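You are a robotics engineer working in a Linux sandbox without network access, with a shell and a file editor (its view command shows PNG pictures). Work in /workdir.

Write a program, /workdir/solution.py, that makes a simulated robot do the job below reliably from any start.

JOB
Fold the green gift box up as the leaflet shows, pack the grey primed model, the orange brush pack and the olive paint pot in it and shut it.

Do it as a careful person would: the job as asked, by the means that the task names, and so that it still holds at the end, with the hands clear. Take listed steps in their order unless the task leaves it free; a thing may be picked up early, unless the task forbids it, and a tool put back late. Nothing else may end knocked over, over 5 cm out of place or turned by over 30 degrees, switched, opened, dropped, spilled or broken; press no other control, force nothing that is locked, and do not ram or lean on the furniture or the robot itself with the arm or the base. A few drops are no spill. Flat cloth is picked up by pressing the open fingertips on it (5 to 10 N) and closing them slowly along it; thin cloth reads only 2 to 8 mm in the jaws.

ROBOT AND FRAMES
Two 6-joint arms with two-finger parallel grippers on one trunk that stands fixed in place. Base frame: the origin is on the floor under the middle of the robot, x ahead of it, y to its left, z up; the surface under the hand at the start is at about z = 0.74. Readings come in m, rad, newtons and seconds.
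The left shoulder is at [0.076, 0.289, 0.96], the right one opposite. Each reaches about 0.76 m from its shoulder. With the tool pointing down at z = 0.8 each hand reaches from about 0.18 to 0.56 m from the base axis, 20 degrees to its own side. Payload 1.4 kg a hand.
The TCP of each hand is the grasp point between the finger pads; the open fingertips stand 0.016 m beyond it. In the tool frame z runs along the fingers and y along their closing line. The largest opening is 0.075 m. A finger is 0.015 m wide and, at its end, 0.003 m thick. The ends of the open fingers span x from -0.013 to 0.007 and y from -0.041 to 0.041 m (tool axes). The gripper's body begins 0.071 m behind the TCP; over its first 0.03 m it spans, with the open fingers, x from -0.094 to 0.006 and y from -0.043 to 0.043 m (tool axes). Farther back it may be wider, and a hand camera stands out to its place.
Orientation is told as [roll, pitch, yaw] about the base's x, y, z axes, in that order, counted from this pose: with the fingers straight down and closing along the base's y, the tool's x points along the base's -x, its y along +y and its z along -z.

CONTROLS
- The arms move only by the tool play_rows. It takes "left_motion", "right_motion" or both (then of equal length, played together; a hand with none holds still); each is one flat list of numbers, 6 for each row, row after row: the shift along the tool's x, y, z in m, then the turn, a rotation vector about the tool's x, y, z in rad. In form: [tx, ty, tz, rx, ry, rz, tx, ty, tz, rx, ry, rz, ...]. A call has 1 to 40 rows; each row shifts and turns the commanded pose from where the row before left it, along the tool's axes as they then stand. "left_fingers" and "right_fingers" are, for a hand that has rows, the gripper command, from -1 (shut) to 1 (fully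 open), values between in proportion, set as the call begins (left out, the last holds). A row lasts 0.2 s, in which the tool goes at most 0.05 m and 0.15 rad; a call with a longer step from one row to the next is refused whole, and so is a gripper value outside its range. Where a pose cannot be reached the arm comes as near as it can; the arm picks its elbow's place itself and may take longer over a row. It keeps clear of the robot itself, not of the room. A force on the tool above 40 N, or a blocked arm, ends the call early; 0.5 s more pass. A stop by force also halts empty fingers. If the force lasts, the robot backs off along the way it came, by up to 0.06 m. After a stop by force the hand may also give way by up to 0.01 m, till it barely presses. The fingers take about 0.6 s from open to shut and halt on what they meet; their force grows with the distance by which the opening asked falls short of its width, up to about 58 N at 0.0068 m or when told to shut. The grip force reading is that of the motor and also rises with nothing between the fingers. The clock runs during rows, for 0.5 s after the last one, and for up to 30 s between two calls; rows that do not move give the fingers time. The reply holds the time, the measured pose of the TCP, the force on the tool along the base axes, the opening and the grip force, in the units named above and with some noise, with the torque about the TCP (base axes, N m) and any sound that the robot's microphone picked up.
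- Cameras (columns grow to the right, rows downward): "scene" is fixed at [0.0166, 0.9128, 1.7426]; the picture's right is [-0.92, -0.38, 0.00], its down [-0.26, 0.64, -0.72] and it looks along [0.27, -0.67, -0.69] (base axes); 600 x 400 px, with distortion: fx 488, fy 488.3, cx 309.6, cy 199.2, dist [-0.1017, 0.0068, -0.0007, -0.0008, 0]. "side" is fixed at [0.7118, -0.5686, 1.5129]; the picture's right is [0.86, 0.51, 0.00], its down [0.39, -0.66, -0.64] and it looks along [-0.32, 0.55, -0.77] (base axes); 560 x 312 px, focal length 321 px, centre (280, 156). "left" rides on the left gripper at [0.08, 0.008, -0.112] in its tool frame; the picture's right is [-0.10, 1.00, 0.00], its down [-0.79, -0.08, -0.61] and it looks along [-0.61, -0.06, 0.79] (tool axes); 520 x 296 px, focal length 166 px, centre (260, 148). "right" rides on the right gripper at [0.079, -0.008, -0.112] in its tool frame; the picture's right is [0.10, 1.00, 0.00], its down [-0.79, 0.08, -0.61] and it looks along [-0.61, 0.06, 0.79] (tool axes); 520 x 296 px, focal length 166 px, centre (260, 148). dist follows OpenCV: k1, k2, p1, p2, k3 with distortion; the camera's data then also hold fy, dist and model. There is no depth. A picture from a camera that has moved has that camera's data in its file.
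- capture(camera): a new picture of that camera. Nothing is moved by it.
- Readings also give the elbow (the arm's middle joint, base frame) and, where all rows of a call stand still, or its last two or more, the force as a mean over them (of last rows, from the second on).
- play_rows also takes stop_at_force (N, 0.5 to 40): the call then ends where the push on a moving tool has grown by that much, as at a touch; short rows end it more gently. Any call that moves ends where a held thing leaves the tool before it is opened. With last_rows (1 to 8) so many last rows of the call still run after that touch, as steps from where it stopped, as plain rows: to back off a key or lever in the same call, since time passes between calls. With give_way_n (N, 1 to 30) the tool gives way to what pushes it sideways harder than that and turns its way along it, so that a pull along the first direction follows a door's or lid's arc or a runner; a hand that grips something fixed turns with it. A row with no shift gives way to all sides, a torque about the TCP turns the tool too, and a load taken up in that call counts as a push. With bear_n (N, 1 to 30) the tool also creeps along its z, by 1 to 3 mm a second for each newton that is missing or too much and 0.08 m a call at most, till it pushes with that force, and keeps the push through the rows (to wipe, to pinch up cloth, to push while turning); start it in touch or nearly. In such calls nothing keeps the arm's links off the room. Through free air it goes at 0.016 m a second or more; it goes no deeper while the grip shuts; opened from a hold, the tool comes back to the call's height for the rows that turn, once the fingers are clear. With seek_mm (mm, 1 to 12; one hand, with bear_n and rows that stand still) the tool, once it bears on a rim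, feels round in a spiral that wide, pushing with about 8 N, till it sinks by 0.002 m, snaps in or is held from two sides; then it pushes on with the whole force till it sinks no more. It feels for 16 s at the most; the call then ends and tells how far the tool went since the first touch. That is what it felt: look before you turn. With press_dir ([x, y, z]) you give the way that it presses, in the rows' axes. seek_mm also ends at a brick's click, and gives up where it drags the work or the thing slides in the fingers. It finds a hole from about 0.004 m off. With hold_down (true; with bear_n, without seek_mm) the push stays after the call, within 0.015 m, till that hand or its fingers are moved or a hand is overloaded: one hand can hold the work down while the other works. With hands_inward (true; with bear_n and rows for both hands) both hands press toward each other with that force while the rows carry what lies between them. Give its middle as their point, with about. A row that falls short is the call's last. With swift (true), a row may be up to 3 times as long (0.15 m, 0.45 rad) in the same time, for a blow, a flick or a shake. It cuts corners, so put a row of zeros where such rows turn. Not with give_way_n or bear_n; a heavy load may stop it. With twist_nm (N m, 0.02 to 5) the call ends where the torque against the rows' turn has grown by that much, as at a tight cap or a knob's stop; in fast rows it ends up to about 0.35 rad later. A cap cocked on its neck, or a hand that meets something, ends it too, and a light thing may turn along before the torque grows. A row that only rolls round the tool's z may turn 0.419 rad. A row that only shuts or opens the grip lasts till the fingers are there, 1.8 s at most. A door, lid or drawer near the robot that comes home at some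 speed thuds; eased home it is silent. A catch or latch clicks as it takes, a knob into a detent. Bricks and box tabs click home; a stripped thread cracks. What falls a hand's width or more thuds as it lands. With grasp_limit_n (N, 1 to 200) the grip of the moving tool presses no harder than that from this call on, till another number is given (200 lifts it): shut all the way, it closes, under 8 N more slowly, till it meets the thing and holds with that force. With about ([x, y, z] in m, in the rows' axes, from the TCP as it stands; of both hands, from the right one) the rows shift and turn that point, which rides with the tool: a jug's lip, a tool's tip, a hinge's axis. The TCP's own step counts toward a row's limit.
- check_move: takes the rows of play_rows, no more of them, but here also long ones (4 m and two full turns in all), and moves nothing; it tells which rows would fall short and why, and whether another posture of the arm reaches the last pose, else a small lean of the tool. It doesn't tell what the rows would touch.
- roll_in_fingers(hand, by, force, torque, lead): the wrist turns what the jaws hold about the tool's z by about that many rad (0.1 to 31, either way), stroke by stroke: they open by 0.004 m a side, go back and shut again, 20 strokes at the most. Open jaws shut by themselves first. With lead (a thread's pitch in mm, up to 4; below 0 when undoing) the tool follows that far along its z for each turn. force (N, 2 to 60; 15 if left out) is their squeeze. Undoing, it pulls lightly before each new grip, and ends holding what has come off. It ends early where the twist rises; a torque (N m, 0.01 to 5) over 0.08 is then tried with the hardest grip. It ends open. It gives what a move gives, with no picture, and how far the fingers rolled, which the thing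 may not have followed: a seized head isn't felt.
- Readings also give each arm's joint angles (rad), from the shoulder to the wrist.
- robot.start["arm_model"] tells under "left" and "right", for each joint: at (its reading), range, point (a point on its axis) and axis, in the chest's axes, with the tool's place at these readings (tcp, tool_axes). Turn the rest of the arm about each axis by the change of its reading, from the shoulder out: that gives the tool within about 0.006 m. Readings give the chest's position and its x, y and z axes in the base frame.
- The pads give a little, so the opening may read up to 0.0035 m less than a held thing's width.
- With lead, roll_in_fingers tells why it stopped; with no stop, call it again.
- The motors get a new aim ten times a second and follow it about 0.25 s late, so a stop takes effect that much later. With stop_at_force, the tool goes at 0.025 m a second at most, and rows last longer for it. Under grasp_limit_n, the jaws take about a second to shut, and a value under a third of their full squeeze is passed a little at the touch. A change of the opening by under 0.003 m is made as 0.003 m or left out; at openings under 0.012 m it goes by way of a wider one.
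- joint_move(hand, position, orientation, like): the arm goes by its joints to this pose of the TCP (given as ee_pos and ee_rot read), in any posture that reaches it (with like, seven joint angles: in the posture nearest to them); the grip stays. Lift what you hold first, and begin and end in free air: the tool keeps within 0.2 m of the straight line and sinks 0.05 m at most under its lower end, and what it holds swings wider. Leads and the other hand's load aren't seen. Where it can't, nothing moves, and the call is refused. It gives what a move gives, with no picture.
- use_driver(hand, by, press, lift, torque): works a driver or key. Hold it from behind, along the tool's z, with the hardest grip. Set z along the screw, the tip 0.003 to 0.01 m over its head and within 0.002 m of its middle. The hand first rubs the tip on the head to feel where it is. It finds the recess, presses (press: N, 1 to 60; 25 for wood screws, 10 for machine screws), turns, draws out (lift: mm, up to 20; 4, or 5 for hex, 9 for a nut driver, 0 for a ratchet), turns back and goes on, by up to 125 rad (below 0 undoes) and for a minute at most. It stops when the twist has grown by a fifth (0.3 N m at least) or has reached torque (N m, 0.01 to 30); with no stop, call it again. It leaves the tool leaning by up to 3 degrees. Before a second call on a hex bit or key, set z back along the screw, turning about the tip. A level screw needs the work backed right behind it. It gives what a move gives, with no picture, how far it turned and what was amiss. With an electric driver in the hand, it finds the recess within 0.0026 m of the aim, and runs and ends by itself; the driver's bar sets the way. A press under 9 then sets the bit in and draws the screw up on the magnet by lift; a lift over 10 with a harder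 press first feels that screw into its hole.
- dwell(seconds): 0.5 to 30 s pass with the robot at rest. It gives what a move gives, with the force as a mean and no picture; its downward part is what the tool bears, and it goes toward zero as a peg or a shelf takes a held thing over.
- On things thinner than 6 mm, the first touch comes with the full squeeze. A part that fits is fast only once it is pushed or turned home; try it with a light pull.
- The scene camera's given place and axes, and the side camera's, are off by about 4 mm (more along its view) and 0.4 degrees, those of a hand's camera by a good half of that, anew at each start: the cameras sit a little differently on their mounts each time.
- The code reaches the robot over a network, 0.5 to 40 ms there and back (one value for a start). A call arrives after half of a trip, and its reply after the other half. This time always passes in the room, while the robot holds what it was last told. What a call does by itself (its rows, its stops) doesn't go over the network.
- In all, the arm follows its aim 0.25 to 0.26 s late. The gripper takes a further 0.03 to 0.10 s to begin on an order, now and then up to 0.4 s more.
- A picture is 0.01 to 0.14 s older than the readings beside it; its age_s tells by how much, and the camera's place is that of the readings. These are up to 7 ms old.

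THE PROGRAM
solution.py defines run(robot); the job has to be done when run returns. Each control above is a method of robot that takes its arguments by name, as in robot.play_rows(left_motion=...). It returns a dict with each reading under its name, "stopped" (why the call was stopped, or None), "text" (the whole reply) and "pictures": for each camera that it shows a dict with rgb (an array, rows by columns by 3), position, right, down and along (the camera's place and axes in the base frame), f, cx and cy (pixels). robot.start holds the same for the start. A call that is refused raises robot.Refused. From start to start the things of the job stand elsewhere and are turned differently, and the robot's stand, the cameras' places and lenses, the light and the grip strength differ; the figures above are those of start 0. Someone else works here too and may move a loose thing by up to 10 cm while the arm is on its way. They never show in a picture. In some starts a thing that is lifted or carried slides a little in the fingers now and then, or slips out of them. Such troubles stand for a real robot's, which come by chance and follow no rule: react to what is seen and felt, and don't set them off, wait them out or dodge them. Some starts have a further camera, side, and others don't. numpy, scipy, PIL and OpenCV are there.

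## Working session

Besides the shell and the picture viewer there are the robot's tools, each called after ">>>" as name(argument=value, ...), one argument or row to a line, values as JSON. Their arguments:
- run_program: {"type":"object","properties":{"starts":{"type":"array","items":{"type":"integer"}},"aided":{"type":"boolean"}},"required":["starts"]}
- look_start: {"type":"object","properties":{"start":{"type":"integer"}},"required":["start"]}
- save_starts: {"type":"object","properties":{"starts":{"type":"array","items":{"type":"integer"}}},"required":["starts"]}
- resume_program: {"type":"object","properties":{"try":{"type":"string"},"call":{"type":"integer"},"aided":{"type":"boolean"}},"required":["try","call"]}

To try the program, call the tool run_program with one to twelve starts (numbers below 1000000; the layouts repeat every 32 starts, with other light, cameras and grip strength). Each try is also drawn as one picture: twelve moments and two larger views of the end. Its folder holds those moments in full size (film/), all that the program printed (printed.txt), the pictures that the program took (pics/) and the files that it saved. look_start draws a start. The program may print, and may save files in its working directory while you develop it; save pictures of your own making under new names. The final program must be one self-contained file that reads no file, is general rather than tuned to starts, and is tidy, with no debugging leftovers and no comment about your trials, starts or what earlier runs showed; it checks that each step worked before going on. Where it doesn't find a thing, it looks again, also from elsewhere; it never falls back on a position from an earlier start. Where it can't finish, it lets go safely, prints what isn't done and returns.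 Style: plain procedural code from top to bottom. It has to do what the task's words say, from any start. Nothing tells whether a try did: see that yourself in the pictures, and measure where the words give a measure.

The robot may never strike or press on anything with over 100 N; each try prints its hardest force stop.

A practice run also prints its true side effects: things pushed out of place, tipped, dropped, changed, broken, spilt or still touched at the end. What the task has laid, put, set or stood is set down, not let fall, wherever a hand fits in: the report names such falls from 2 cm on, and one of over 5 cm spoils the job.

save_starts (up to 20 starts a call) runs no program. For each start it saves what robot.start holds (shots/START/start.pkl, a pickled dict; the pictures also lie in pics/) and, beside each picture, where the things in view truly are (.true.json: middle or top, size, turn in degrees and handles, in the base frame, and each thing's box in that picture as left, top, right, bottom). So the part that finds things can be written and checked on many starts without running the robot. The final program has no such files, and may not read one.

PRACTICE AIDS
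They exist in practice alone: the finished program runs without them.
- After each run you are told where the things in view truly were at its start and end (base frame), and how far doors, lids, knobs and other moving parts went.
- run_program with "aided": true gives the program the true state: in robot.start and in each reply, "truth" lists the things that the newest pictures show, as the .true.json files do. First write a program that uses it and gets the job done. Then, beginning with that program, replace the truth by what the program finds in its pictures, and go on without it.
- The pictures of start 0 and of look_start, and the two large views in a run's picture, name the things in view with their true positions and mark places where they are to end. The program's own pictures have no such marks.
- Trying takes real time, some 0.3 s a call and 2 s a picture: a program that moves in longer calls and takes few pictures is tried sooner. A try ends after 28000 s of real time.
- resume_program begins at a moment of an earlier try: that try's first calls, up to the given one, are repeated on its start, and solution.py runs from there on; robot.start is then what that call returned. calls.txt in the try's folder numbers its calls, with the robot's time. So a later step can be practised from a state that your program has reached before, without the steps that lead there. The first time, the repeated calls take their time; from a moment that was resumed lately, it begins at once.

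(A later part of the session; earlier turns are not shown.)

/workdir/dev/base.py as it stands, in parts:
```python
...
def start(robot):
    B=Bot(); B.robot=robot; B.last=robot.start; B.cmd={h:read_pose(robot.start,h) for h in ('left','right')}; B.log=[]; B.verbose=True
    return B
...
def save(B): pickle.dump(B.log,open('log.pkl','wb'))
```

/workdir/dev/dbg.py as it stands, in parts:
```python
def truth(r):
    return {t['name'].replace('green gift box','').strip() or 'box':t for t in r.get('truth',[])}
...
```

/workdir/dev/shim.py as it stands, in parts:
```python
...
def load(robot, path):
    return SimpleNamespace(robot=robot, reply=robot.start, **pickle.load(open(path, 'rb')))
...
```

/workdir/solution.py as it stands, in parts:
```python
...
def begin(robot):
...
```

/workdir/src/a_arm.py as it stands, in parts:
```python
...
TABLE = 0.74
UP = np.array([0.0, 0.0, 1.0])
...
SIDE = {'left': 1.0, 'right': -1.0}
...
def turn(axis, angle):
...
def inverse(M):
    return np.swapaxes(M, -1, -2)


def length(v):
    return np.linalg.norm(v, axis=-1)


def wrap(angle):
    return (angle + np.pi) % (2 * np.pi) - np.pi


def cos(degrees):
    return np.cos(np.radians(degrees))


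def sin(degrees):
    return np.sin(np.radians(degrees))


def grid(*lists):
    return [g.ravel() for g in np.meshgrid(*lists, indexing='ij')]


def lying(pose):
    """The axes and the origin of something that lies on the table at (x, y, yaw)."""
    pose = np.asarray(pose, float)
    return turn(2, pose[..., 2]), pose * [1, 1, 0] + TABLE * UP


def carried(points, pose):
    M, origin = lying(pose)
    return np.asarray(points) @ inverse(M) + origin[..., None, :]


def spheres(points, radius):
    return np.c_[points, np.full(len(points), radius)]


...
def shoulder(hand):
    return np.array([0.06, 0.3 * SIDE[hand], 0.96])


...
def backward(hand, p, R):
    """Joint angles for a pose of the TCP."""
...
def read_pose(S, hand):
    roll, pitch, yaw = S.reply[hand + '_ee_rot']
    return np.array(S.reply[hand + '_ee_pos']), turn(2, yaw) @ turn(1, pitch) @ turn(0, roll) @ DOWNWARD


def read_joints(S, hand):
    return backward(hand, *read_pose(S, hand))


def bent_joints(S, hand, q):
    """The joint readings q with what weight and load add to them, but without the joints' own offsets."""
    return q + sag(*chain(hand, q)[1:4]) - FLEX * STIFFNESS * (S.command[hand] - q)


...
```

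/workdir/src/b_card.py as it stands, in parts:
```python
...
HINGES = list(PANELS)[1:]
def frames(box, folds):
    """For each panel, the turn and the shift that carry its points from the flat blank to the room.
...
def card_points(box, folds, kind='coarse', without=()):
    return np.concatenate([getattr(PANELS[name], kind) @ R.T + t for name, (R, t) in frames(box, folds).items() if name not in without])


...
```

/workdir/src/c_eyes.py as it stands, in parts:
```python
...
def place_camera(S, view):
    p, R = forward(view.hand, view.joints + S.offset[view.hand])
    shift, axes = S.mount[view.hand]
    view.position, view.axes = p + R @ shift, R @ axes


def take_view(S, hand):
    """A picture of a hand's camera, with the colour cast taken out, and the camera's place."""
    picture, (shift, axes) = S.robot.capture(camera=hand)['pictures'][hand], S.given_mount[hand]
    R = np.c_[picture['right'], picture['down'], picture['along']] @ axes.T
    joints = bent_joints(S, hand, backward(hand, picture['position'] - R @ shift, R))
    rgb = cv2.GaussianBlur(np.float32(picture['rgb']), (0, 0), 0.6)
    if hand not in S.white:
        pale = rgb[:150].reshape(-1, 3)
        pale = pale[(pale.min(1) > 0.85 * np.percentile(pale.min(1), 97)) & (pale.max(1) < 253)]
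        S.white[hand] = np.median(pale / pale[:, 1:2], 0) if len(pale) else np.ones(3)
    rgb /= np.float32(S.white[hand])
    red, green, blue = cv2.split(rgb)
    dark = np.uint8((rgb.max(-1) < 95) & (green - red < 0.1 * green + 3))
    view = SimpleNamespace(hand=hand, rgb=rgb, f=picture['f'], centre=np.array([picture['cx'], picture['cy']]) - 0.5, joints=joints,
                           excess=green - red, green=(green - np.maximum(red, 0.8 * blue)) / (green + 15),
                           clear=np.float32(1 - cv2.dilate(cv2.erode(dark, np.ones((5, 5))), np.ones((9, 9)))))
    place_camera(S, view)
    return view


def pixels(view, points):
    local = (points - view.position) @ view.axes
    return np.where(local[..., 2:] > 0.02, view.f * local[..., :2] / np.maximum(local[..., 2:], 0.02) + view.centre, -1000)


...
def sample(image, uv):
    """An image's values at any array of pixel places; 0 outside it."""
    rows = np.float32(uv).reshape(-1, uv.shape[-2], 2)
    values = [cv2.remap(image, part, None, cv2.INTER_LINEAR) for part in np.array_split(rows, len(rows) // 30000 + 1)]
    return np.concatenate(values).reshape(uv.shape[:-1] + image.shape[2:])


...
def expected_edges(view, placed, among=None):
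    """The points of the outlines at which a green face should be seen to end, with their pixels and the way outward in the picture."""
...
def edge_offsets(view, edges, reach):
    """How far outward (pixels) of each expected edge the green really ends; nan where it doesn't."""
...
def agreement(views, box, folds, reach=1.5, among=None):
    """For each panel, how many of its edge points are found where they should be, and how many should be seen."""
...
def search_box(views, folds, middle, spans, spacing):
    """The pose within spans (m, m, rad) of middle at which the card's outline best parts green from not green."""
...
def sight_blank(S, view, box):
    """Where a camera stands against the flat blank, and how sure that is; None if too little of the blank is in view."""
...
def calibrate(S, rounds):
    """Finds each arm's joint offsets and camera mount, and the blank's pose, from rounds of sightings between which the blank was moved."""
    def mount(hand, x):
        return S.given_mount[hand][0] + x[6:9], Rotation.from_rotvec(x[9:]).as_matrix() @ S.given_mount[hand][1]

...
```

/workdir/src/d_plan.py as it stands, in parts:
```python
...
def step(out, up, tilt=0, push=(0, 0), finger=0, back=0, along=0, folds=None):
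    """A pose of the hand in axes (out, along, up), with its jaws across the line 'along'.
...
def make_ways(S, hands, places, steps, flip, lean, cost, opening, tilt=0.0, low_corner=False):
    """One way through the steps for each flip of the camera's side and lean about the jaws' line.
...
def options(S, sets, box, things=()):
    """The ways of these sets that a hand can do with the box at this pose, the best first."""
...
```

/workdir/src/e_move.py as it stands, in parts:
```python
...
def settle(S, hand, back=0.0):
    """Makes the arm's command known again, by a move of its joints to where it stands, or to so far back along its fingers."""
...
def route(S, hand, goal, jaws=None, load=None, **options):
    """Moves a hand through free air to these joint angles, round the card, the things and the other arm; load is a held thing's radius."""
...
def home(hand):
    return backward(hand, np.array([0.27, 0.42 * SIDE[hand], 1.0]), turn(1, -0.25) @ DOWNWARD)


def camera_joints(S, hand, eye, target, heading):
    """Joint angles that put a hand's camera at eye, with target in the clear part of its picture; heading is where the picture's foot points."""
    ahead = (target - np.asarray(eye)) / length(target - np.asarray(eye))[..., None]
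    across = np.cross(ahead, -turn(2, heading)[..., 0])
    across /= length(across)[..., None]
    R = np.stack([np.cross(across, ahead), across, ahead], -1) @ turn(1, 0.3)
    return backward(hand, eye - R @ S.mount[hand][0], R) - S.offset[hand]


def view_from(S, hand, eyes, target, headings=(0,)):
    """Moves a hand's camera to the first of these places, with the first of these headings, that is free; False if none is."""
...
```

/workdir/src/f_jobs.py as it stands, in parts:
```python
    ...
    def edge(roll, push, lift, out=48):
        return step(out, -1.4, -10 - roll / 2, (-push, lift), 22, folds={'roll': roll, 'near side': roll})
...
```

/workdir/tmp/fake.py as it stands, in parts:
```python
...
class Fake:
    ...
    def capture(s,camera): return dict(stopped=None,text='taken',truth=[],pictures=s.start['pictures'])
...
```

```bash
cd /workdir; cat > tmp/lib.py <<'E'
import glob,pickle,sys,time,os
exec('\n\n'.join(open(f).read() for f in sorted(glob.glob('/workdir/src/*.py'))))
np.set_printoptions(precision=3,suppress=True,linewidth=200)
from PIL import Image
def rundir(n): return sorted(glob.glob(f'/workdir/runs/{n:03d}*' if isinstance(n,int) else f'/workdir/runs/{n}*'))[0]
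def recs(n): return [pickle.load(open(f,'rb')) for f in sorted(glob.glob(rundir(n)+'/views/*.pkl'))]
def state_of(r):
    S=SimpleNamespace(white=dict(r['white']),offset=dict(r['offset']),mount=dict(r['mount']),given_mount=r['given'],box=r['box'],folds=dict(r['folds']),creased=set(r['creased']),command=r['command'],reply=r['reply'],items={})
    return S
def view_of(S,r):
    S.command=r['command']; S.robot=SimpleNamespace(capture=lambda camera:r['shot']); return take_view(S,r['hand'])
def sheet(ims,cols,name='/workdir/tmp/a.png',scale=1):
    h,w=ims[0].shape[:2]; o=np.zeros((h*((len(ims)-1)//cols+1),w*cols,3),np.uint8)
    for k,im in enumerate(ims):
        im=np.clip(im,0,255); o[k//cols*h:k//cols*h+h,k%cols*w:k%cols*w+w]=im if im.ndim==3 else im[...,None]
    if scale!=1: o=cv2.resize(o,None,fx=scale,fy=scale,interpolation=cv2.INTER_AREA if scale<1 else cv2.INTER_CUBIC)
    Image.fromarray(o).save(name)
def true_box(r):
    t=r['truth']['box']; return np.r_[t['centre'][:2],np.radians(t['yaw'])]
E
cat > tmp/t.py <<'E'
exec(open('/workdir/tmp/lib.py').read())
R=recs(87); S=state_of(R[0]); S.white={}
sheet([view_of(S,r).rgb for r in R[2:]]+[view_of(S,r).rgb for r in R[:2]],3); print(S.white)
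E
python3 tmp/t.py
```

```text
{'left': array([0.972, 1.   , 0.949], dtype=float32), 'right': array([1.034, 1.   , 0.977], dtype=float32)}
```

View /workdir/tmp/a.png

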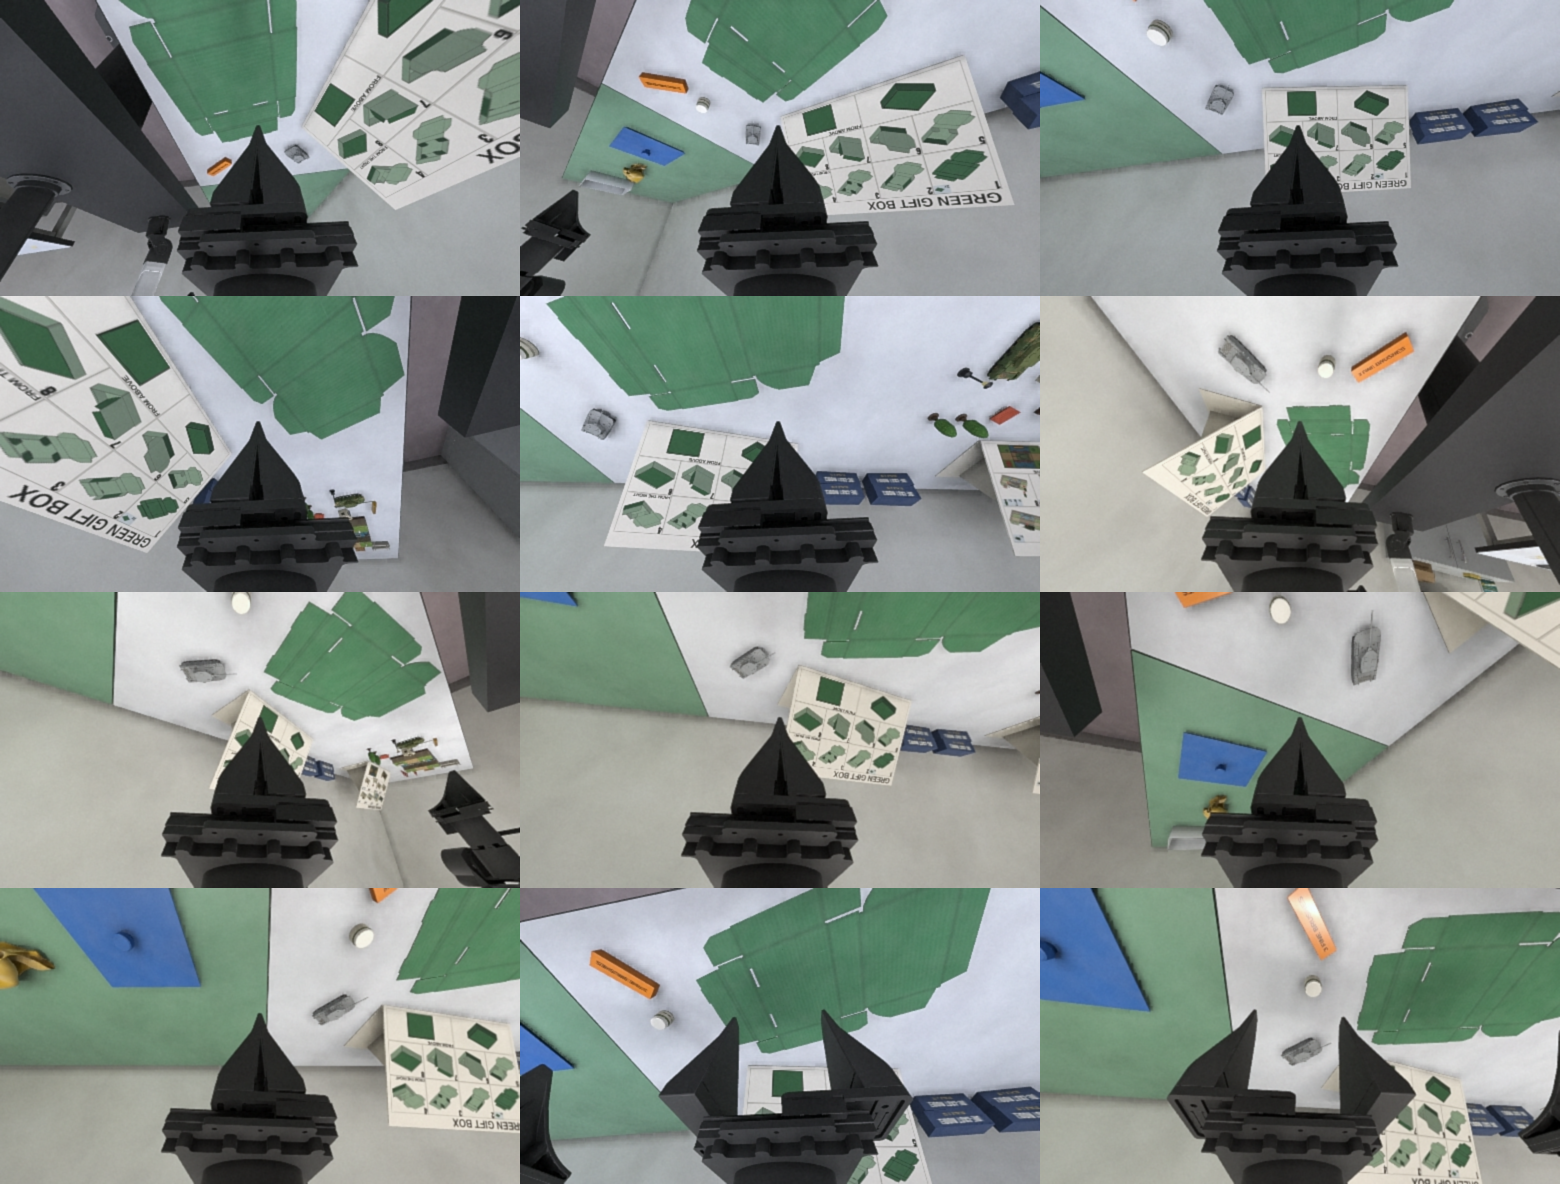

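```bash
cd /workdir; python3 - <<'E'
s=open('src/c_eyes.py').read()
a=s.index("def take_view"); b=s.index("def pixels")
s=s[:a]+'''def take_view(S, hand):
    """A picture of a hand's camera, with the colour cast taken out, and the camera's place."""
    picture, (shift, axes) = S.robot.capture(camera=hand)['pictures'][hand], S.given_mount[hand]
    R = np.c_[picture['right'], picture['down'], picture['along']] @ axes.T
    view = SimpleNamespace(hand=hand, joints=bent_joints(S, hand, backward(hand, picture['position'] - R @ shift, R)), f=picture['f'],
                           centre=np.array([picture['cx'], picture['cy']]) - 0.5, rgb=cv2.GaussianBlur(np.float32(picture['rgb']), (0, 0), 0.6))
    place_camera(S, view)
    if hand not in S.white:
        x, y = grid(np.arange(0.3, 0.55, 0.004), np.arange(-0.3, 0.5, 0.004))
        colours = sample(view.rgb, pixels(view, np.c_[x, y, 0 * x + TABLE]))
        S.white[hand] = np.median(colours[colours.min(1) > 0.75 * np.percentile(colours.min(1), 98)], 0) / 190
    view.rgb /= S.white[hand]
    red, green, blue = cv2.split(view.rgb)
    dark = np.uint8((view.rgb.max(-1) < 95) & (green - red < 0.1 * green + 3))
    view.excess, view.green = green - red, (green - np.maximum(red, 0.8 * blue)) / (green + 15)
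    view.clear = np.float32(1 - cv2.dilate(cv2.erode(dark, np.ones((5, 5))), np.ones((9, 9))))
    return view


'''+s[b:]
open('src/c_eyes.py','w').write(s)
s=open('src/e_move.py').read()
s=s.replace("@ turn(1, 0.3)","@ turn(1, 0.42)")
open('src/e_move.py','w').write(s)
E
cat >> tmp/lib.py <<'E'
def draw(view,box,folds,reach=3):
    im=np.clip(view.rgb,0,255).astype(np.uint8).copy(); im=cv2.resize(im,None,fx=2,fy=2,interpolation=cv2.INTER_CUBIC)
    e=expected_edges(view,frames(box,folds)); o=edge_offsets(view,e,reach)
    for uv,d in zip(e.uv,o): cv2.circle(im,tuple(np.int32((uv*2+0.5)*16)),16,(255,0,0) if np.isnan(d) else (255,255,0) if abs(d)>1 else (0,0,255),-1,shift=4)
    return im
E
cat > tmp/t.py <<'E'
exec(open('/workdir/tmp/lib.py').read())
R=recs(87); S=state_of(R[0]); S.white={}
V=[view_of(S,r) for r in R]; print(S.white)
t=time.time(); box=search_box(V,S.folds,np.array([0.47,0.17,0]),(0.2,0.3,np.pi),0.025); print(box,true_box(R[-1]),time.time()-t)
t=time.time(); seen=[sight_blank(S,v,box) for v in V]; print([s is not None for s in seen],time.time()-t)
t=time.time(); seen=[s for s in seen if s]
for s in seen: s.box=box
calibrate(S,[seen]); print(time.time()-t,S.box,{h:np.degrees(S.offset[h]).round(1) for h in SIDE})
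for v in V: place_camera(S,v)
for v in V:
    f,d=agreement([v],S.box,S.folds); print(round(f.sum()),d.sum(),end=' | ')
sheet([draw(v,S.box,S.folds)[:340] for v in V],2,scale=0.8)
E
python3 tmp/t.py
```

```text
{'left': array([1.041, 1.1  , 1.113], dtype=float32), 'right': array([1.121, 1.085, 1.057], dtype=float32)}
[0.37  0.128 0.208] [0.366 0.139 0.192] 5.307558536529541
[True, True, True, True, True, True, True, True, True, True, False, True] 0.702200174331665
0.8336067199707031 [0.36  0.144 0.222] {'left': array([ 2. , -1.2,  1.3,  1.1, -1.1,  3.1]), 'right': array([ 1.3, -0.8, -0.4, -1.9,  0.8, -3.9])}
169 180.0 | 167 196.0 | 132 142.0 | 112 117.0 | 107 112.0 | 138 149.0 | 106 144.0 | 125 132.0 | 223 239.0 | 109 131.0 | 0 0.0 | 64 86.0 | 
```

```bash
cd /workdir; cat >> tmp/lib.py <<'E'
def surveyed(n):
    R=recs(n)[:12]; S=state_of(R[0]); S.white={}
    V=[view_of(S,r) for r in R]
    box=search_box(V[:2]+V[3::5],S.folds,np.array([0.47,0.17,0]),(0.2,0.3,np.pi),0.025)
    seen=[s for s in (sight_blank(S,v,box) for v in V) if s]
    for s in seen: s.box=box
    calibrate(S,[seen])
    for v in V: place_camera(S,v)
    S.truth=R[-1]['truth']
    return S,V
E
cat > tmp/t.py <<'E'
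exec(open('/workdir/tmp/lib.py').read())
S,V=surveyed(87)
X,Y=np.meshgrid(np.arange(0.9,0.15,-0.0025),np.arange(0.65,-0.65,-0.0025),indexing='ij'); P=np.stack([X,Y,0*X+TABLE],-1)
ims=[]
for v in V:
    uv=pixels(v,P); rgb=sample(v.rgb,uv); c=sample(v.clear,uv)
    ims.append(rgb*c[...,None])
sheet(ims,3)
E
python3 tmp/t.py
```

```text
(no output)
```

View /workdir/tmp/a.png

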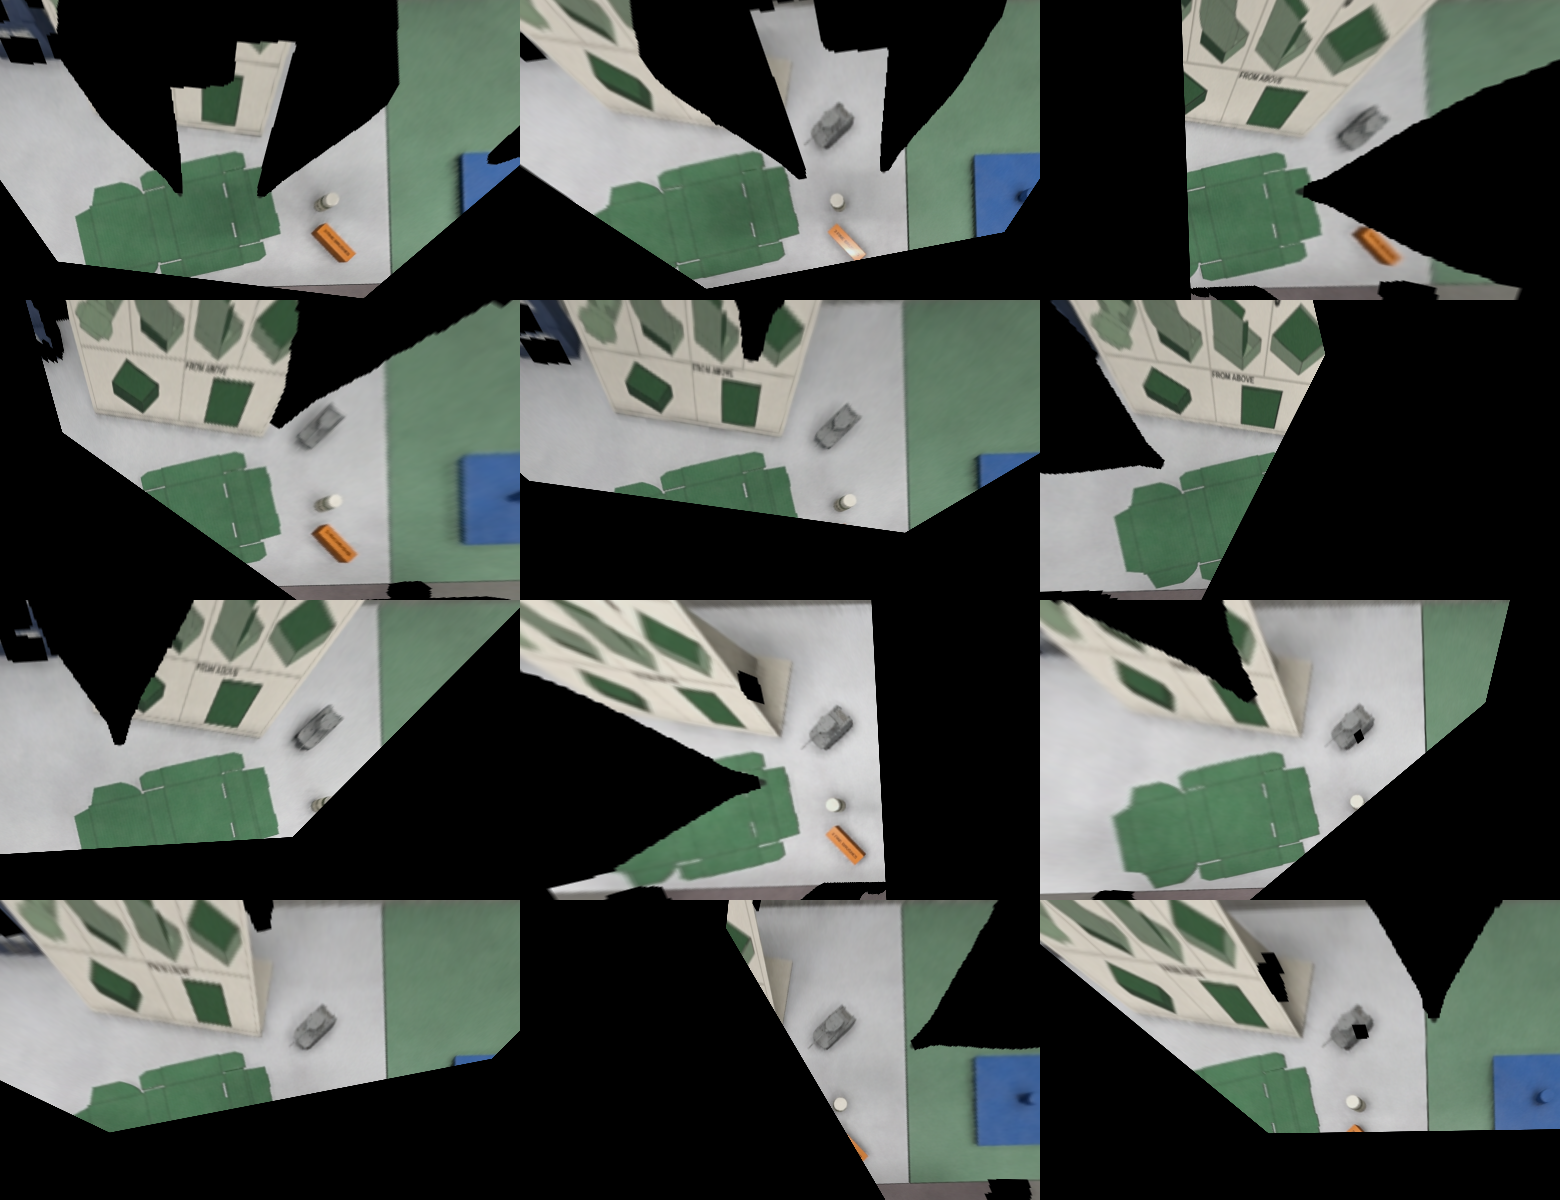

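```bash
cd /workdir; cat > tmp/t.py <<'E'
exec(open('/workdir/tmp/lib.py').read())
import json
ims=[]
for s in (0,3,5,8,11,14,22,27):
    st=pickle.load(open(f'shots/{s}/start.pkl','rb')); S=begin(SimpleNamespace(start=st,capture=lambda camera:st)); v=take_view(S,'right')
    T=json.load(open(f'shots/{s}/pics/000_right.true.json')); T={t['name']:t for t in (T if isinstance(T,list) else T['things'])}
    for n in ('grey primed model','olive paint pot','orange brush pack'):
        if n not in T: ims.append(np.zeros((192,192,3))); continue
        l,t,r,b=T[n]['box']; c=np.array([(l+r)/2,(t+b)/2]); w=32 if n[1]!='l' else 24
        uv=c+np.stack(np.meshgrid(np.linspace(-w,w,192),np.linspace(-w,w,192)),-1); ims.append(sample(v.rgb,uv))
ims=ims[0::3]+ims[1::3]+ims[2::3]
sheet(ims,8)
E
python3 tmp/t.py
```

```text
Traceback (most recent call last):
  File "/workdir/tmp/t.py", line 9, in <module>
    l,t,r,b=T[n]['box']; c=np.array([(l+r)/2,(t+b)/2]); w=32 if n[1]!='l' else 24
            ~~~~^^^^^^^
KeyError: 'box'
```

View /workdir/tmp/a.png

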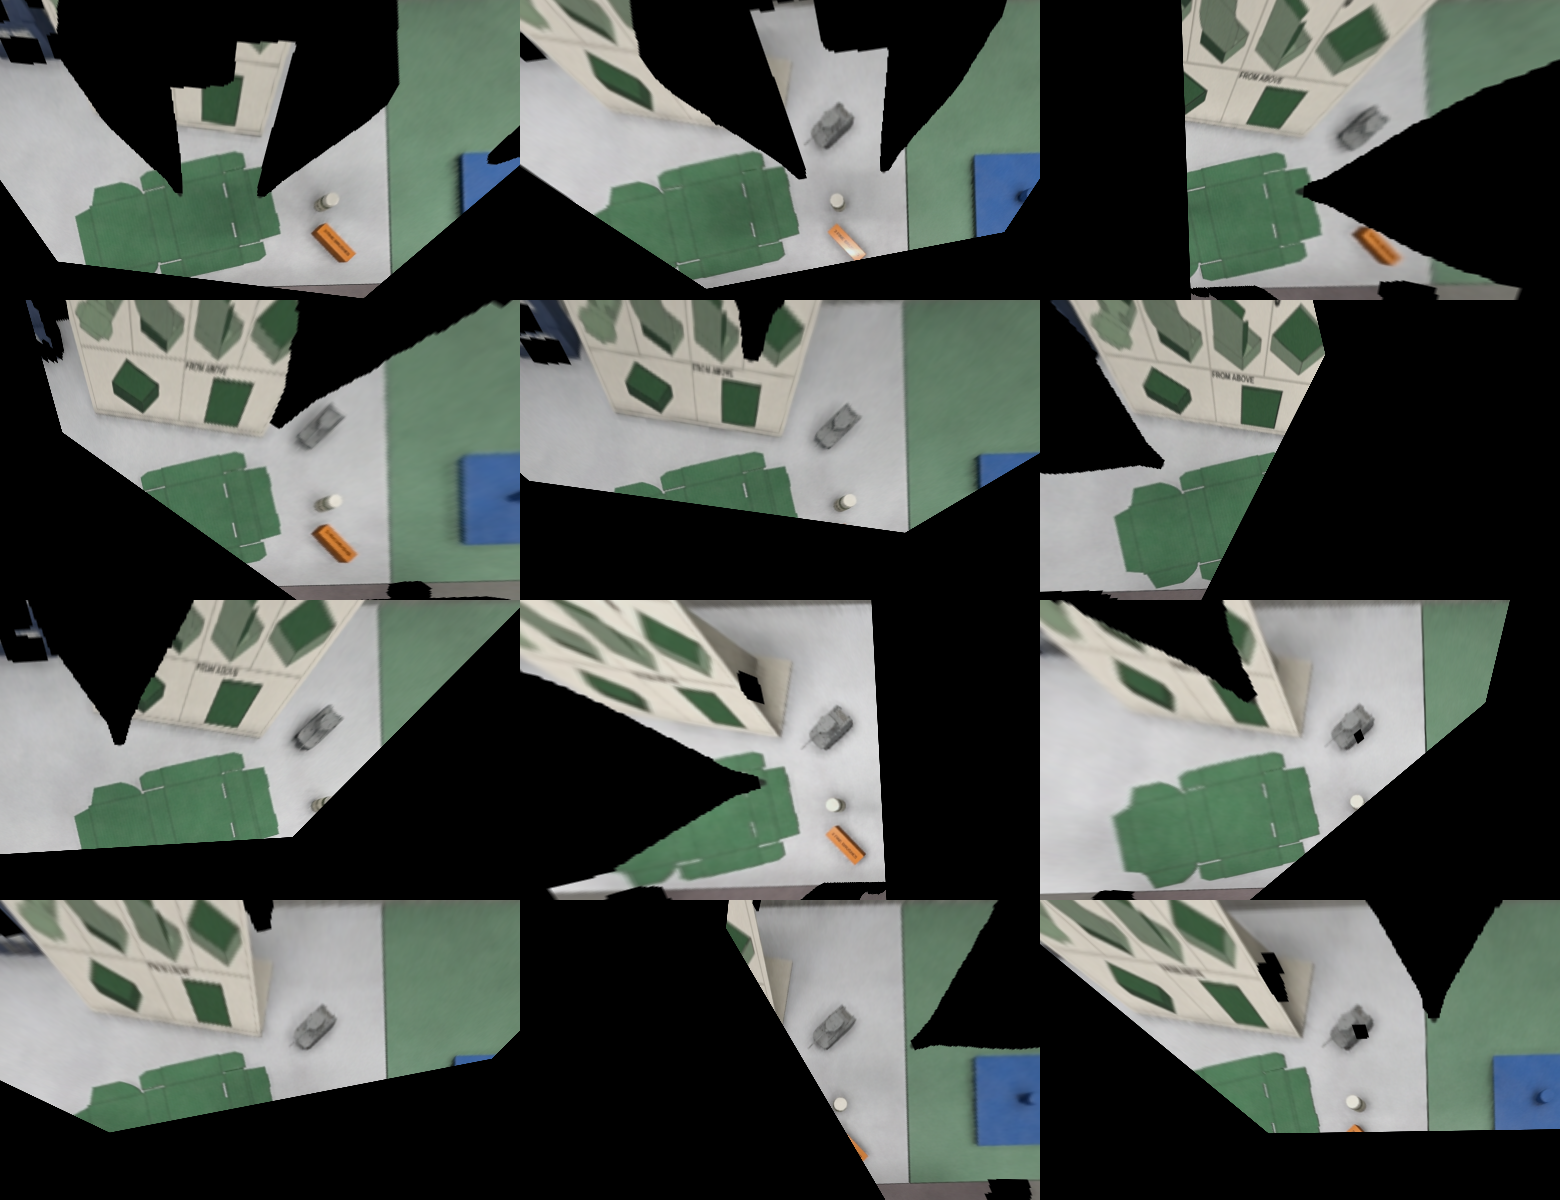

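```bash
cd /workdir; sed -i "s/l,t,r,b=T\[n\]\['box'\]; c=np.array(\[(l+r)\/2,(t+b)\/2\]);/c=pixels(v,np.array(T[n]['centre']));/" tmp/t.py; python3 tmp/t.py && echo ok
```

```text
ok
```

View /workdir/tmp/a.png

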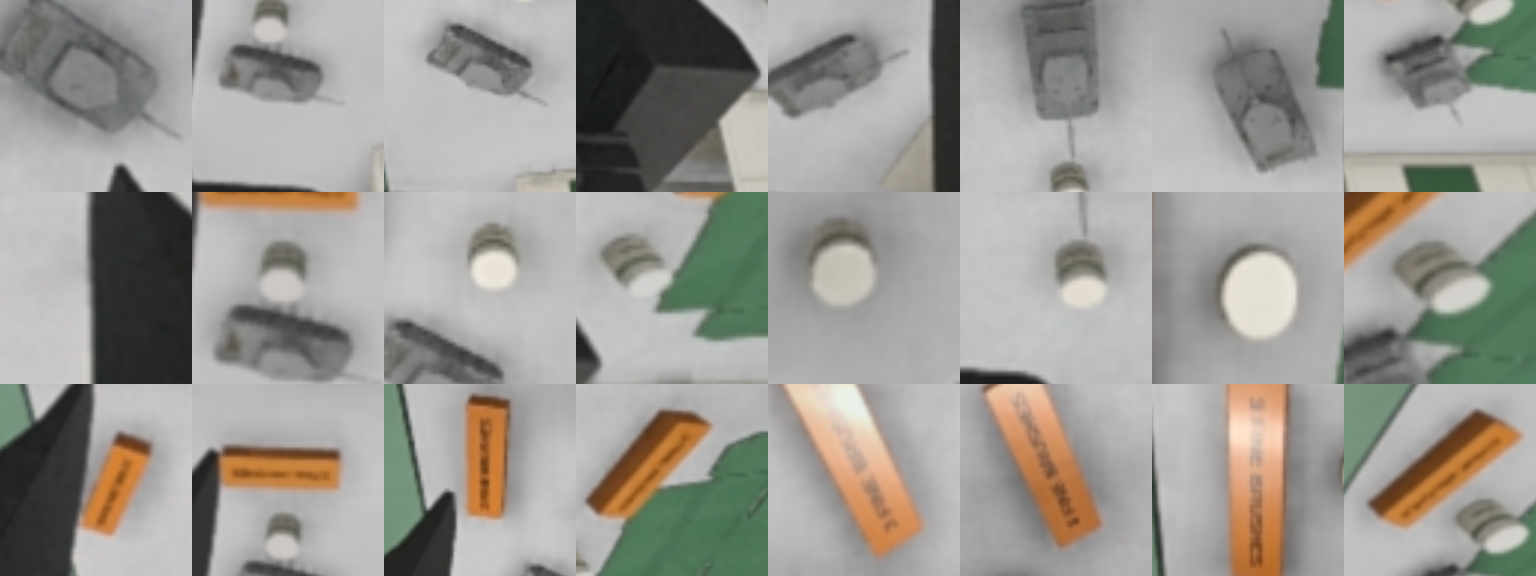

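```bash
cd /workdir; cat > src/g_survey.py <<'E'
# ---------------------------------------------------------------- the table and what stands on it

CELL, CORNER = 0.004, np.array([0.1, -0.8])
CELLS = np.stack(np.meshgrid(np.arange(0.1, 0.9, CELL), np.arange(-0.8, 0.8, CELL), TABLE, indexing='ij'), -1)[:, :, 0]
LEANING, LOW_THINGS = 0.3, 0.06


def look_up(chart, points):
    return chart[tuple(np.clip((points[..., k] - CORNER[k]) / CELL + 0.5, 0, chart.shape[k] - 1).astype(int) for k in (0, 1))]


def wall_gap(S, b):
    """Least distance from spheres to the leaflet's stand, which leans back, and to low things that must stay in their place."""
    height = b[..., 2] - TABLE
    return (np.minimum(look_up(S.tall, b) + LEANING * height, np.maximum(look_up(S.low, b), height - LOW_THINGS)) - b[..., 3]).min(-1)


def distance_to(mask):
    return (ndimage.distance_transform_edt(~mask) - ndimage.distance_transform_edt(mask)) * CELL if mask.any() else np.ones(mask.shape)


def map_table(S, views):
    """Finds the table's near edge and what stands at its back; gives the cells at which something other than bare table or card is seen."""
    bare, seen, bright = np.zeros((3,) + CELLS.shape[:2])
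    for view in views:
        uv = pixels(view, CELLS)
        (red, green, blue), clear = np.moveaxis(sample(view.rgb, uv), -1, 0) + 1, sample(view.clear, uv) > 0.9
        white = (green > 125) & (np.abs(red - blue) < 0.045 * green) & (np.abs(2 * green - red - blue) < 0.08 * green)
        plain = ndimage.binary_closing(clear & (white | (sample(view.green, uv) > 0.1) & (green > 70)), iterations=2)
        parts = ndimage.label(ndimage.binary_opening(plain, iterations=2))[0]
        bare += np.isin(parts, parts[(CELLS[..., 0] < 0.52) & (parts > 0)])
        seen += clear
        bright += plain & ~white
    near = (np.abs(CELLS[0, :, 1]) < 0.5) & bare.any(0)
    S.edge = np.percentile(CELLS[(bare > 0).argmax(0), 0, 0][near], 50)
    taken = ndimage.binary_opening((bare < 0.3 * seen) | (seen == 0) & (CELLS[..., 0] > 0.55), iterations=2) & (CELLS[..., 0] > S.edge + 0.03)
    parts = ndimage.label(taken)[0]
    tall = taken & np.isin(parts, parts[-1])
    S.tall = distance_to(tall)
    return taken & ~tall


def make_item(size, rims, colour):
    """size: of its body (m); rims: the heights at which its outline shows on the near and on the far side."""
    half = np.array(size) / 2
    if size[0] == size[1]:
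        outward = turn(2, np.arange(20) * np.pi / 10)[..., 0]
        rim = outward * half[0]
    else:
        sides = [(x, s, 0, s) for x in np.linspace(-0.85, 0.85, 8) for s in (1, -1)] + [(s, y, s, 0) for y in (-0.6, -0.2, 0.2, 0.6) for s in (1, -1)]
        rim, outward = np.c_[np.array(sides)[:, :2] * half[:2], np.zeros(24)], np.c_[np.array(sides)[:, 2:], np.zeros(24)]
    return SimpleNamespace(size=size, rim=rim, outward=outward, rims=rims, colour=colour)


ITEMS = {'model': make_item((0.1, 0.05, 0.033), (0.003, 0.019), lambda r, g, b: -np.log(g) - 2 * (np.abs(r - g) + np.abs(g - b)) / g),
         'brush pack': make_item((0.1, 0.03, 0.02), (0, 0.02), lambda r, g, b: np.clip(1.5 * (r - g) / r - 0.1, 0, 0.3)),
         'paint pot': make_item((0.032, 0.032, 0.033), (0.033, 0.033),
                                lambda r, g, b: np.log(g) + 2.5 * np.clip((r - b) / g, 0, 0.1) - 2 * np.maximum(np.abs(r - g) / g - 0.05, 0))}
BARREL = 0.034


def outline_contrast(views, images, item, poses, reach):
    """For each pose, how much the item's colour falls off across the outline that the item would have there."""
    points, outward, total, weight = np.float32(carried(item.rim, poses)), np.float32(item.outward @ inverse(lying(poses)[0])), 0, len(item.rim) / 3
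    for view, image in zip(views, images):
        p = points + UP * np.where(((view.position - points) * outward).sum(-1) > 0, *item.rims)[..., None]
        (inner, a), (outer, b) = [np.moveaxis(sample(image, pixels(view, p + d * outward)), -1, 0) for d in (-reach, reach)]
        total, weight = total + (np.clip(inner - outer, -0.1, 0.2) * (a * b > 0.99)).sum(-1), weight + (a * b > 0.99).sum(-1)
    return total / weight / 0.2


def find_item(S, views, name, middle, spans):
    """The pose within spans (m) of middle at which an item's outline shows best, and how well (0 to 1); the model's barrel points along its x."""
    item, found = ITEMS[name], []
    images = [np.dstack([item.colour(*cv2.split(view.rgb + 10)), view.clear]) for view in views]
    turning = item.size[0] > item.size[1]
    poses = np.stack(grid(*[m + np.arange(-span, span + 1e-6, 0.01) for m, span in zip(middle, spans)], np.arange(0, np.pi * turning + 0.01, 0.27)), 1)
    poses = poses[(look_up(S.tall, poses) > 0.01) & (poses[:, 0] > S.edge)]
    coarse = outline_contrast(views, images, item, poses, 0.009)
    for _ in range(4):
        pose = poses[coarse.argmax()]
        coarse[length(poses[:, :2] - pose[:2]) < 0.03] = -1
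        for size, reach in ((0.003, 0.005), (0.001, 0.003), (0.0005, 0.0025)):
            steps = size * np.arange(-3, 4)
            near = pose + np.stack(grid(steps, steps, 20 * steps if turning else [0]), 1)
            fine = outline_contrast(views, images, item, near, reach)
            pose = np.average(near, 0, np.exp((fine - fine.max()) / 0.01))
        found.append((fine.max(), *pose))
    quality, *pose = max(found)
    if name == 'model':
        sign, y, x = np.meshgrid((1, -1), np.arange(-8, 8.1), np.arange(60, 80, 2.0), indexing='ij')
        points = carried(np.stack([sign * x, y, 0 * x + 26], -1).reshape(-1, 3) / 1000, pose)
        colour, clear = np.moveaxis([sample(image, pixels(view, points)).reshape(2, 17, -1, 2) for view, image in zip(views, images)], -1, 0)
        ridge = np.clip(np.minimum(colour[:, :, 4:-4] - colour[:, :, :-8], colour[:, :, 4:-4] - colour[:, :, 8:]), -0.02, 0.1) * (clear[:, :, 4:-4] > 0.99)
        pose[2] = wrap(pose[2] + np.pi * ridge.mean(-1).max(-1).sum(0).argmax())
    return np.array(pose), quality


def shape_of(name, pose):
    (long, wide, high), reach = ITEMS[name].size, BARREL * (name == 'model')
    body = spheres([(x, 0, high - wide / 2) for x in np.linspace(wide - long, long - wide, 5) / 2], 0.56 * wide)
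    body = np.r_[body, spheres([(long / 2 + x, 0, 0.026) for x in (0, reach / 2, reach)], 0.005)] if reach else body
    return np.c_[carried(body[:, :3], pose), body[:, 3]]


def item_spheres(S, without=None):
    return [shape_of(name, pose) for name, pose in S.items.items() if name != without]


def begin(robot):
    S = SimpleNamespace(robot=robot, reply=robot.start, white={}, offset={}, mount={}, command={}, adrift=set(), sounds='', creased=set(),
                        box=np.array([0.45, 0.15, 0]), folds={name: 0.0 for name in HINGES + ['roll']}, items={}, edge=0.15,
                        tall=0.55 - CELLS[..., 0], low=np.ones(CELLS.shape[:2]))
    for hand in SIDE:
        (p, R), picture = read_pose(S, hand), robot.start['pictures'][hand]
        S.mount[hand] = (picture['position'] - p) @ R, R.T @ np.c_[picture['right'], picture['down'], picture['along']]
        S.offset[hand], S.command[hand] = np.zeros(6), read_joints(S, hand)
    S.given_mount = dict(S.mount)
    return S


def survey(S):
    views = [take_view(S, hand) for hand in SIDE]
    for hand in SIDE:
        settle(S, hand)
        route(S, hand, home(hand), 0.0)
    for hand, side in SIDE.items():
        for eye, target, heading in (((0.36, 0.33, 1.08), (0.45, 0.12), -80), ((0.26, 0.22, 1.1), (0.5, 0.05), -30), ((0.25, 0.1, 1.12), (0.6, 0.1), 0),
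                                     ((0.36, 0.12, 1.08), (0.45, 0.25), 70), ((0.27, 0.33, 1.1), (0.45, 0.36), 10)):
            if view_from(S, hand, [np.multiply(eye, [1, side, 1])], np.array([target[0], side * target[1], TABLE]), [side * heading]):
                views.append(take_view(S, hand))
        route(S, hand, home(hand))
    return views
E
sed -i 's/view.rgb.max(-1) < 95) & (green - red < 0.1 \* green + 3))/view.rgb.max(-1) < 80) \& (green - red < 0.1 * green + 3))/' src/c_eyes.py
cat >> tmp/lib.py <<'E'
TN={'model':'grey primed model','brush pack':'orange brush pack','paint pot':'olive paint pot'}
def gauge(S,tb,t):
    """true item -> calibrated frame via the box"""
    a=S.box[2]-tb[2]; return np.r_[S.box[:2]+turn(2,a)[:2,:2]@(np.array(t['centre'][:2])-tb[:2]),np.radians(t['yaw'])+a]
def item_error(S,tb,truth,n,pose):
    t=gauge(S,tb,truth[TN[n]]); t[2]+=np.pi/2*(n=='model'); d=(pose[:2]-t[:2])@turn(2,t[2] if n!='paint pot' else 0)[:2,:2]*1e3
    a=np.degrees(wrap(pose[2]-t[2])); return d.round().astype(int),round(a if n=='model' else (a+90)%180-90) if n!='paint pot' else 0
E
cat > tmp/t.py <<'E'
exec(open('/workdir/tmp/lib.py').read())
ims=[]
for n in map(lambda a:int(a) if a.isdigit() else a,sys.argv[1:]):
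    S,V=surveyed(n); t=time.time(); low=map_table(S,V); print(n,'edge',S.edge.round(3),S.box,true_box(dict(truth=S.truth)),round(time.time()-t,1))
    im=np.zeros(low.shape+(3,)); im[S.tall<0]=(255,0,0); im[low]=(0,0,255); im[CELLS[...,0]<S.edge]=80; im[(np.abs(CELLS[...,0]*10%1-.5)>.48)|(np.abs(CELLS[...,1]*10%1-.5)>.48)]+=40
    for name in ITEMS:
        t=time.time(); pose,q=find_item(S,V[1:2]+V[7:],name,(0.5,0),(0.3,0.45)); print('  ',name,pose,round(q,2),item_error(S,true_box(dict(truth=S.truth)),S.truth,name,pose),round(time.time()-t,1))
        for s in shape_of(name,pose): cv2.circle(im,tuple(np.int32((s[:2]-CORNER)/CELL)[::-1].tolist()),int(s[3]/CELL),(255,255,0),1)
    for p in card_points(S.box,S.folds): im[tuple(np.int32((p[:2]-CORNER)/CELL))]=(0,255,0)
    ims.append(im[::-1,::-1])
sheet(ims,min(3,len(ims)))
E
python3 tmp/t.py 87
```

```text
87 edge 0.184 [0.36  0.144 0.222] [0.366 0.139 0.192] 0.2
   model [ 0.57  -0.131  2.353] 0.81 (array([14,  1]), -179) 2.4
   brush pack [ 0.292 -0.169  0.771] 0.8 (array([ 0, -1]), 0) 2.1
   paint pot [ 0.386 -0.148  0.   ] 0.91 (array([0, 1]), 0) 0.2
```

```bash
cd /workdir; sed -i "s/t\[2\]+=np.pi\/2\*(n=='model')/t[2]-=np.pi\/2*(n=='model')/" tmp/lib.py
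cat > src/h_items.py <<'E'
# ---------------------------------------------------------------- handling the items

def item_ways(S, name):
    """Ways to take an item across its width, with the jaws opened generously or just enough."""
    (long, wide, _), pose, sets = ITEMS[name].size, S.items[name], []
    line, flip, lean, tilt = grid(np.radians(range(0, 180, 15 if long == wide else 180)), (1, -1), np.radians(range(-54, 55, 9)), [0] if long == wide else (0, -9, 9, -16, 16))
    axes = turn(2, pose[2] + np.pi / 2 + line)
    origin = lying(pose)[1] + axes[..., 1] * 0.008 * np.tan(lean)[:, None] + UP * (0.005 + 0.007 * np.abs(np.sin(lean)) + wide / 2 * np.abs(sin(tilt)))[:, None]
    for spare in (0.022, 0.012):
        sets.append(make_ways(S, SIDE, [(origin, axes)] * 3, [step(0, 25, back=45), step(0, 0), step(0, 30)], flip, lean,
                              0.5 * np.abs(lean) + np.abs(tilt) / 40 + 0.3 * (spare < 0.02), wide + spare, tilt))
        sets[-1].box = pose
    return sets
E
cat >> tmp/lib.py <<'E'
import json
EDGE={**{s:0.2 for s in (11,16)},**{s:0.235 for s in (2,6,7,9,14,21,22,23,24,26,28,30,31)},**{s:0.285 for s in (0,1,4,5,10,12,13,27,29)},**{s:0.34 for s in (3,8,15,17,18,19,20,25)}}
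def layout(s):
    T={}
    for f in glob.glob(f'/workdir/shots/{s}/pics/*.true.json'):
        d=json.load(open(f)); T.update({t['name']:t for t in (d if isinstance(d,list) else d['things'])})
    st=pickle.load(open(f'/workdir/shots/{s}/start.pkl','rb')); S=begin(SimpleNamespace(start=st)); S.edge=EDGE[s]; S.tall=np.ones_like(S.low)
    P=lambda t:np.r_[t['centre'][:2],np.radians(t['yaw'])]
    S.box=P(T['green gift box'])
    for n,t in TN.items():
        p=P(T[t])
        if n=='model': p[2]-=np.pi/2; p[:2]-=0.016*np.array([np.cos(p[2]),np.sin(p[2])])
        S.items[n]=p
    S.T=T
    return S
E
cat > tmp/t.py <<'E'
exec(open('/workdir/tmp/lib.py').read())
for s in range(32):
    S=layout(s); o=''
    for n,p in S.items.items():
        w=options(S,item_ways(S,n),p,item_spheres(S,n)); r=length(p[:2]-shoulder('right')[:2]); a=np.degrees(p[2]-np.arctan2(p[1]+0.3,p[0]-0.06))
        if not w or w[0].score<0.5 or w[0].cost>0.17: o+=f' | {n} {p[:2]} r={r:.2f} a={(a+90)%180-90:.0f} '+(f'{w[0].hand[0]} s={w[0].score:.2f} c={w[0].cost*2:.2f}' if w else 'NONE')
    if o: print(s,o)
print(sorted({tuple(np.round(layout(s).T.get('blue box lid',{'centre':[0,0]})['centre'][:2],2).tolist()) for s in range(32)}))
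E
python3 tmp/t.py
```

```text
8  | model [ 0.732 -0.212] r=0.68 a=-32 r s=0.59 c=0.79
15  | model [ 0.675 -0.145] r=0.63 a=81 NONE
17  | model [ 0.651 -0.187] r=0.60 a=-61 r s=0.80 c=0.46
19  | model [ 0.65  -0.073] r=0.63 a=79 NONE
20  | model [ 0.715 -0.085] r=0.69 a=27 r s=0.38 c=0.87
25  | model [ 0.583 -0.038] r=0.58 a=79 l s=0.80 c=0.39
[(0, 0), (0.39, -0.5), (0.44, -0.55), (0.44, -0.44), (0.49, -0.55), (0.49, -0.5), (0.54, -0.6), (0.54, -0.5)]
```

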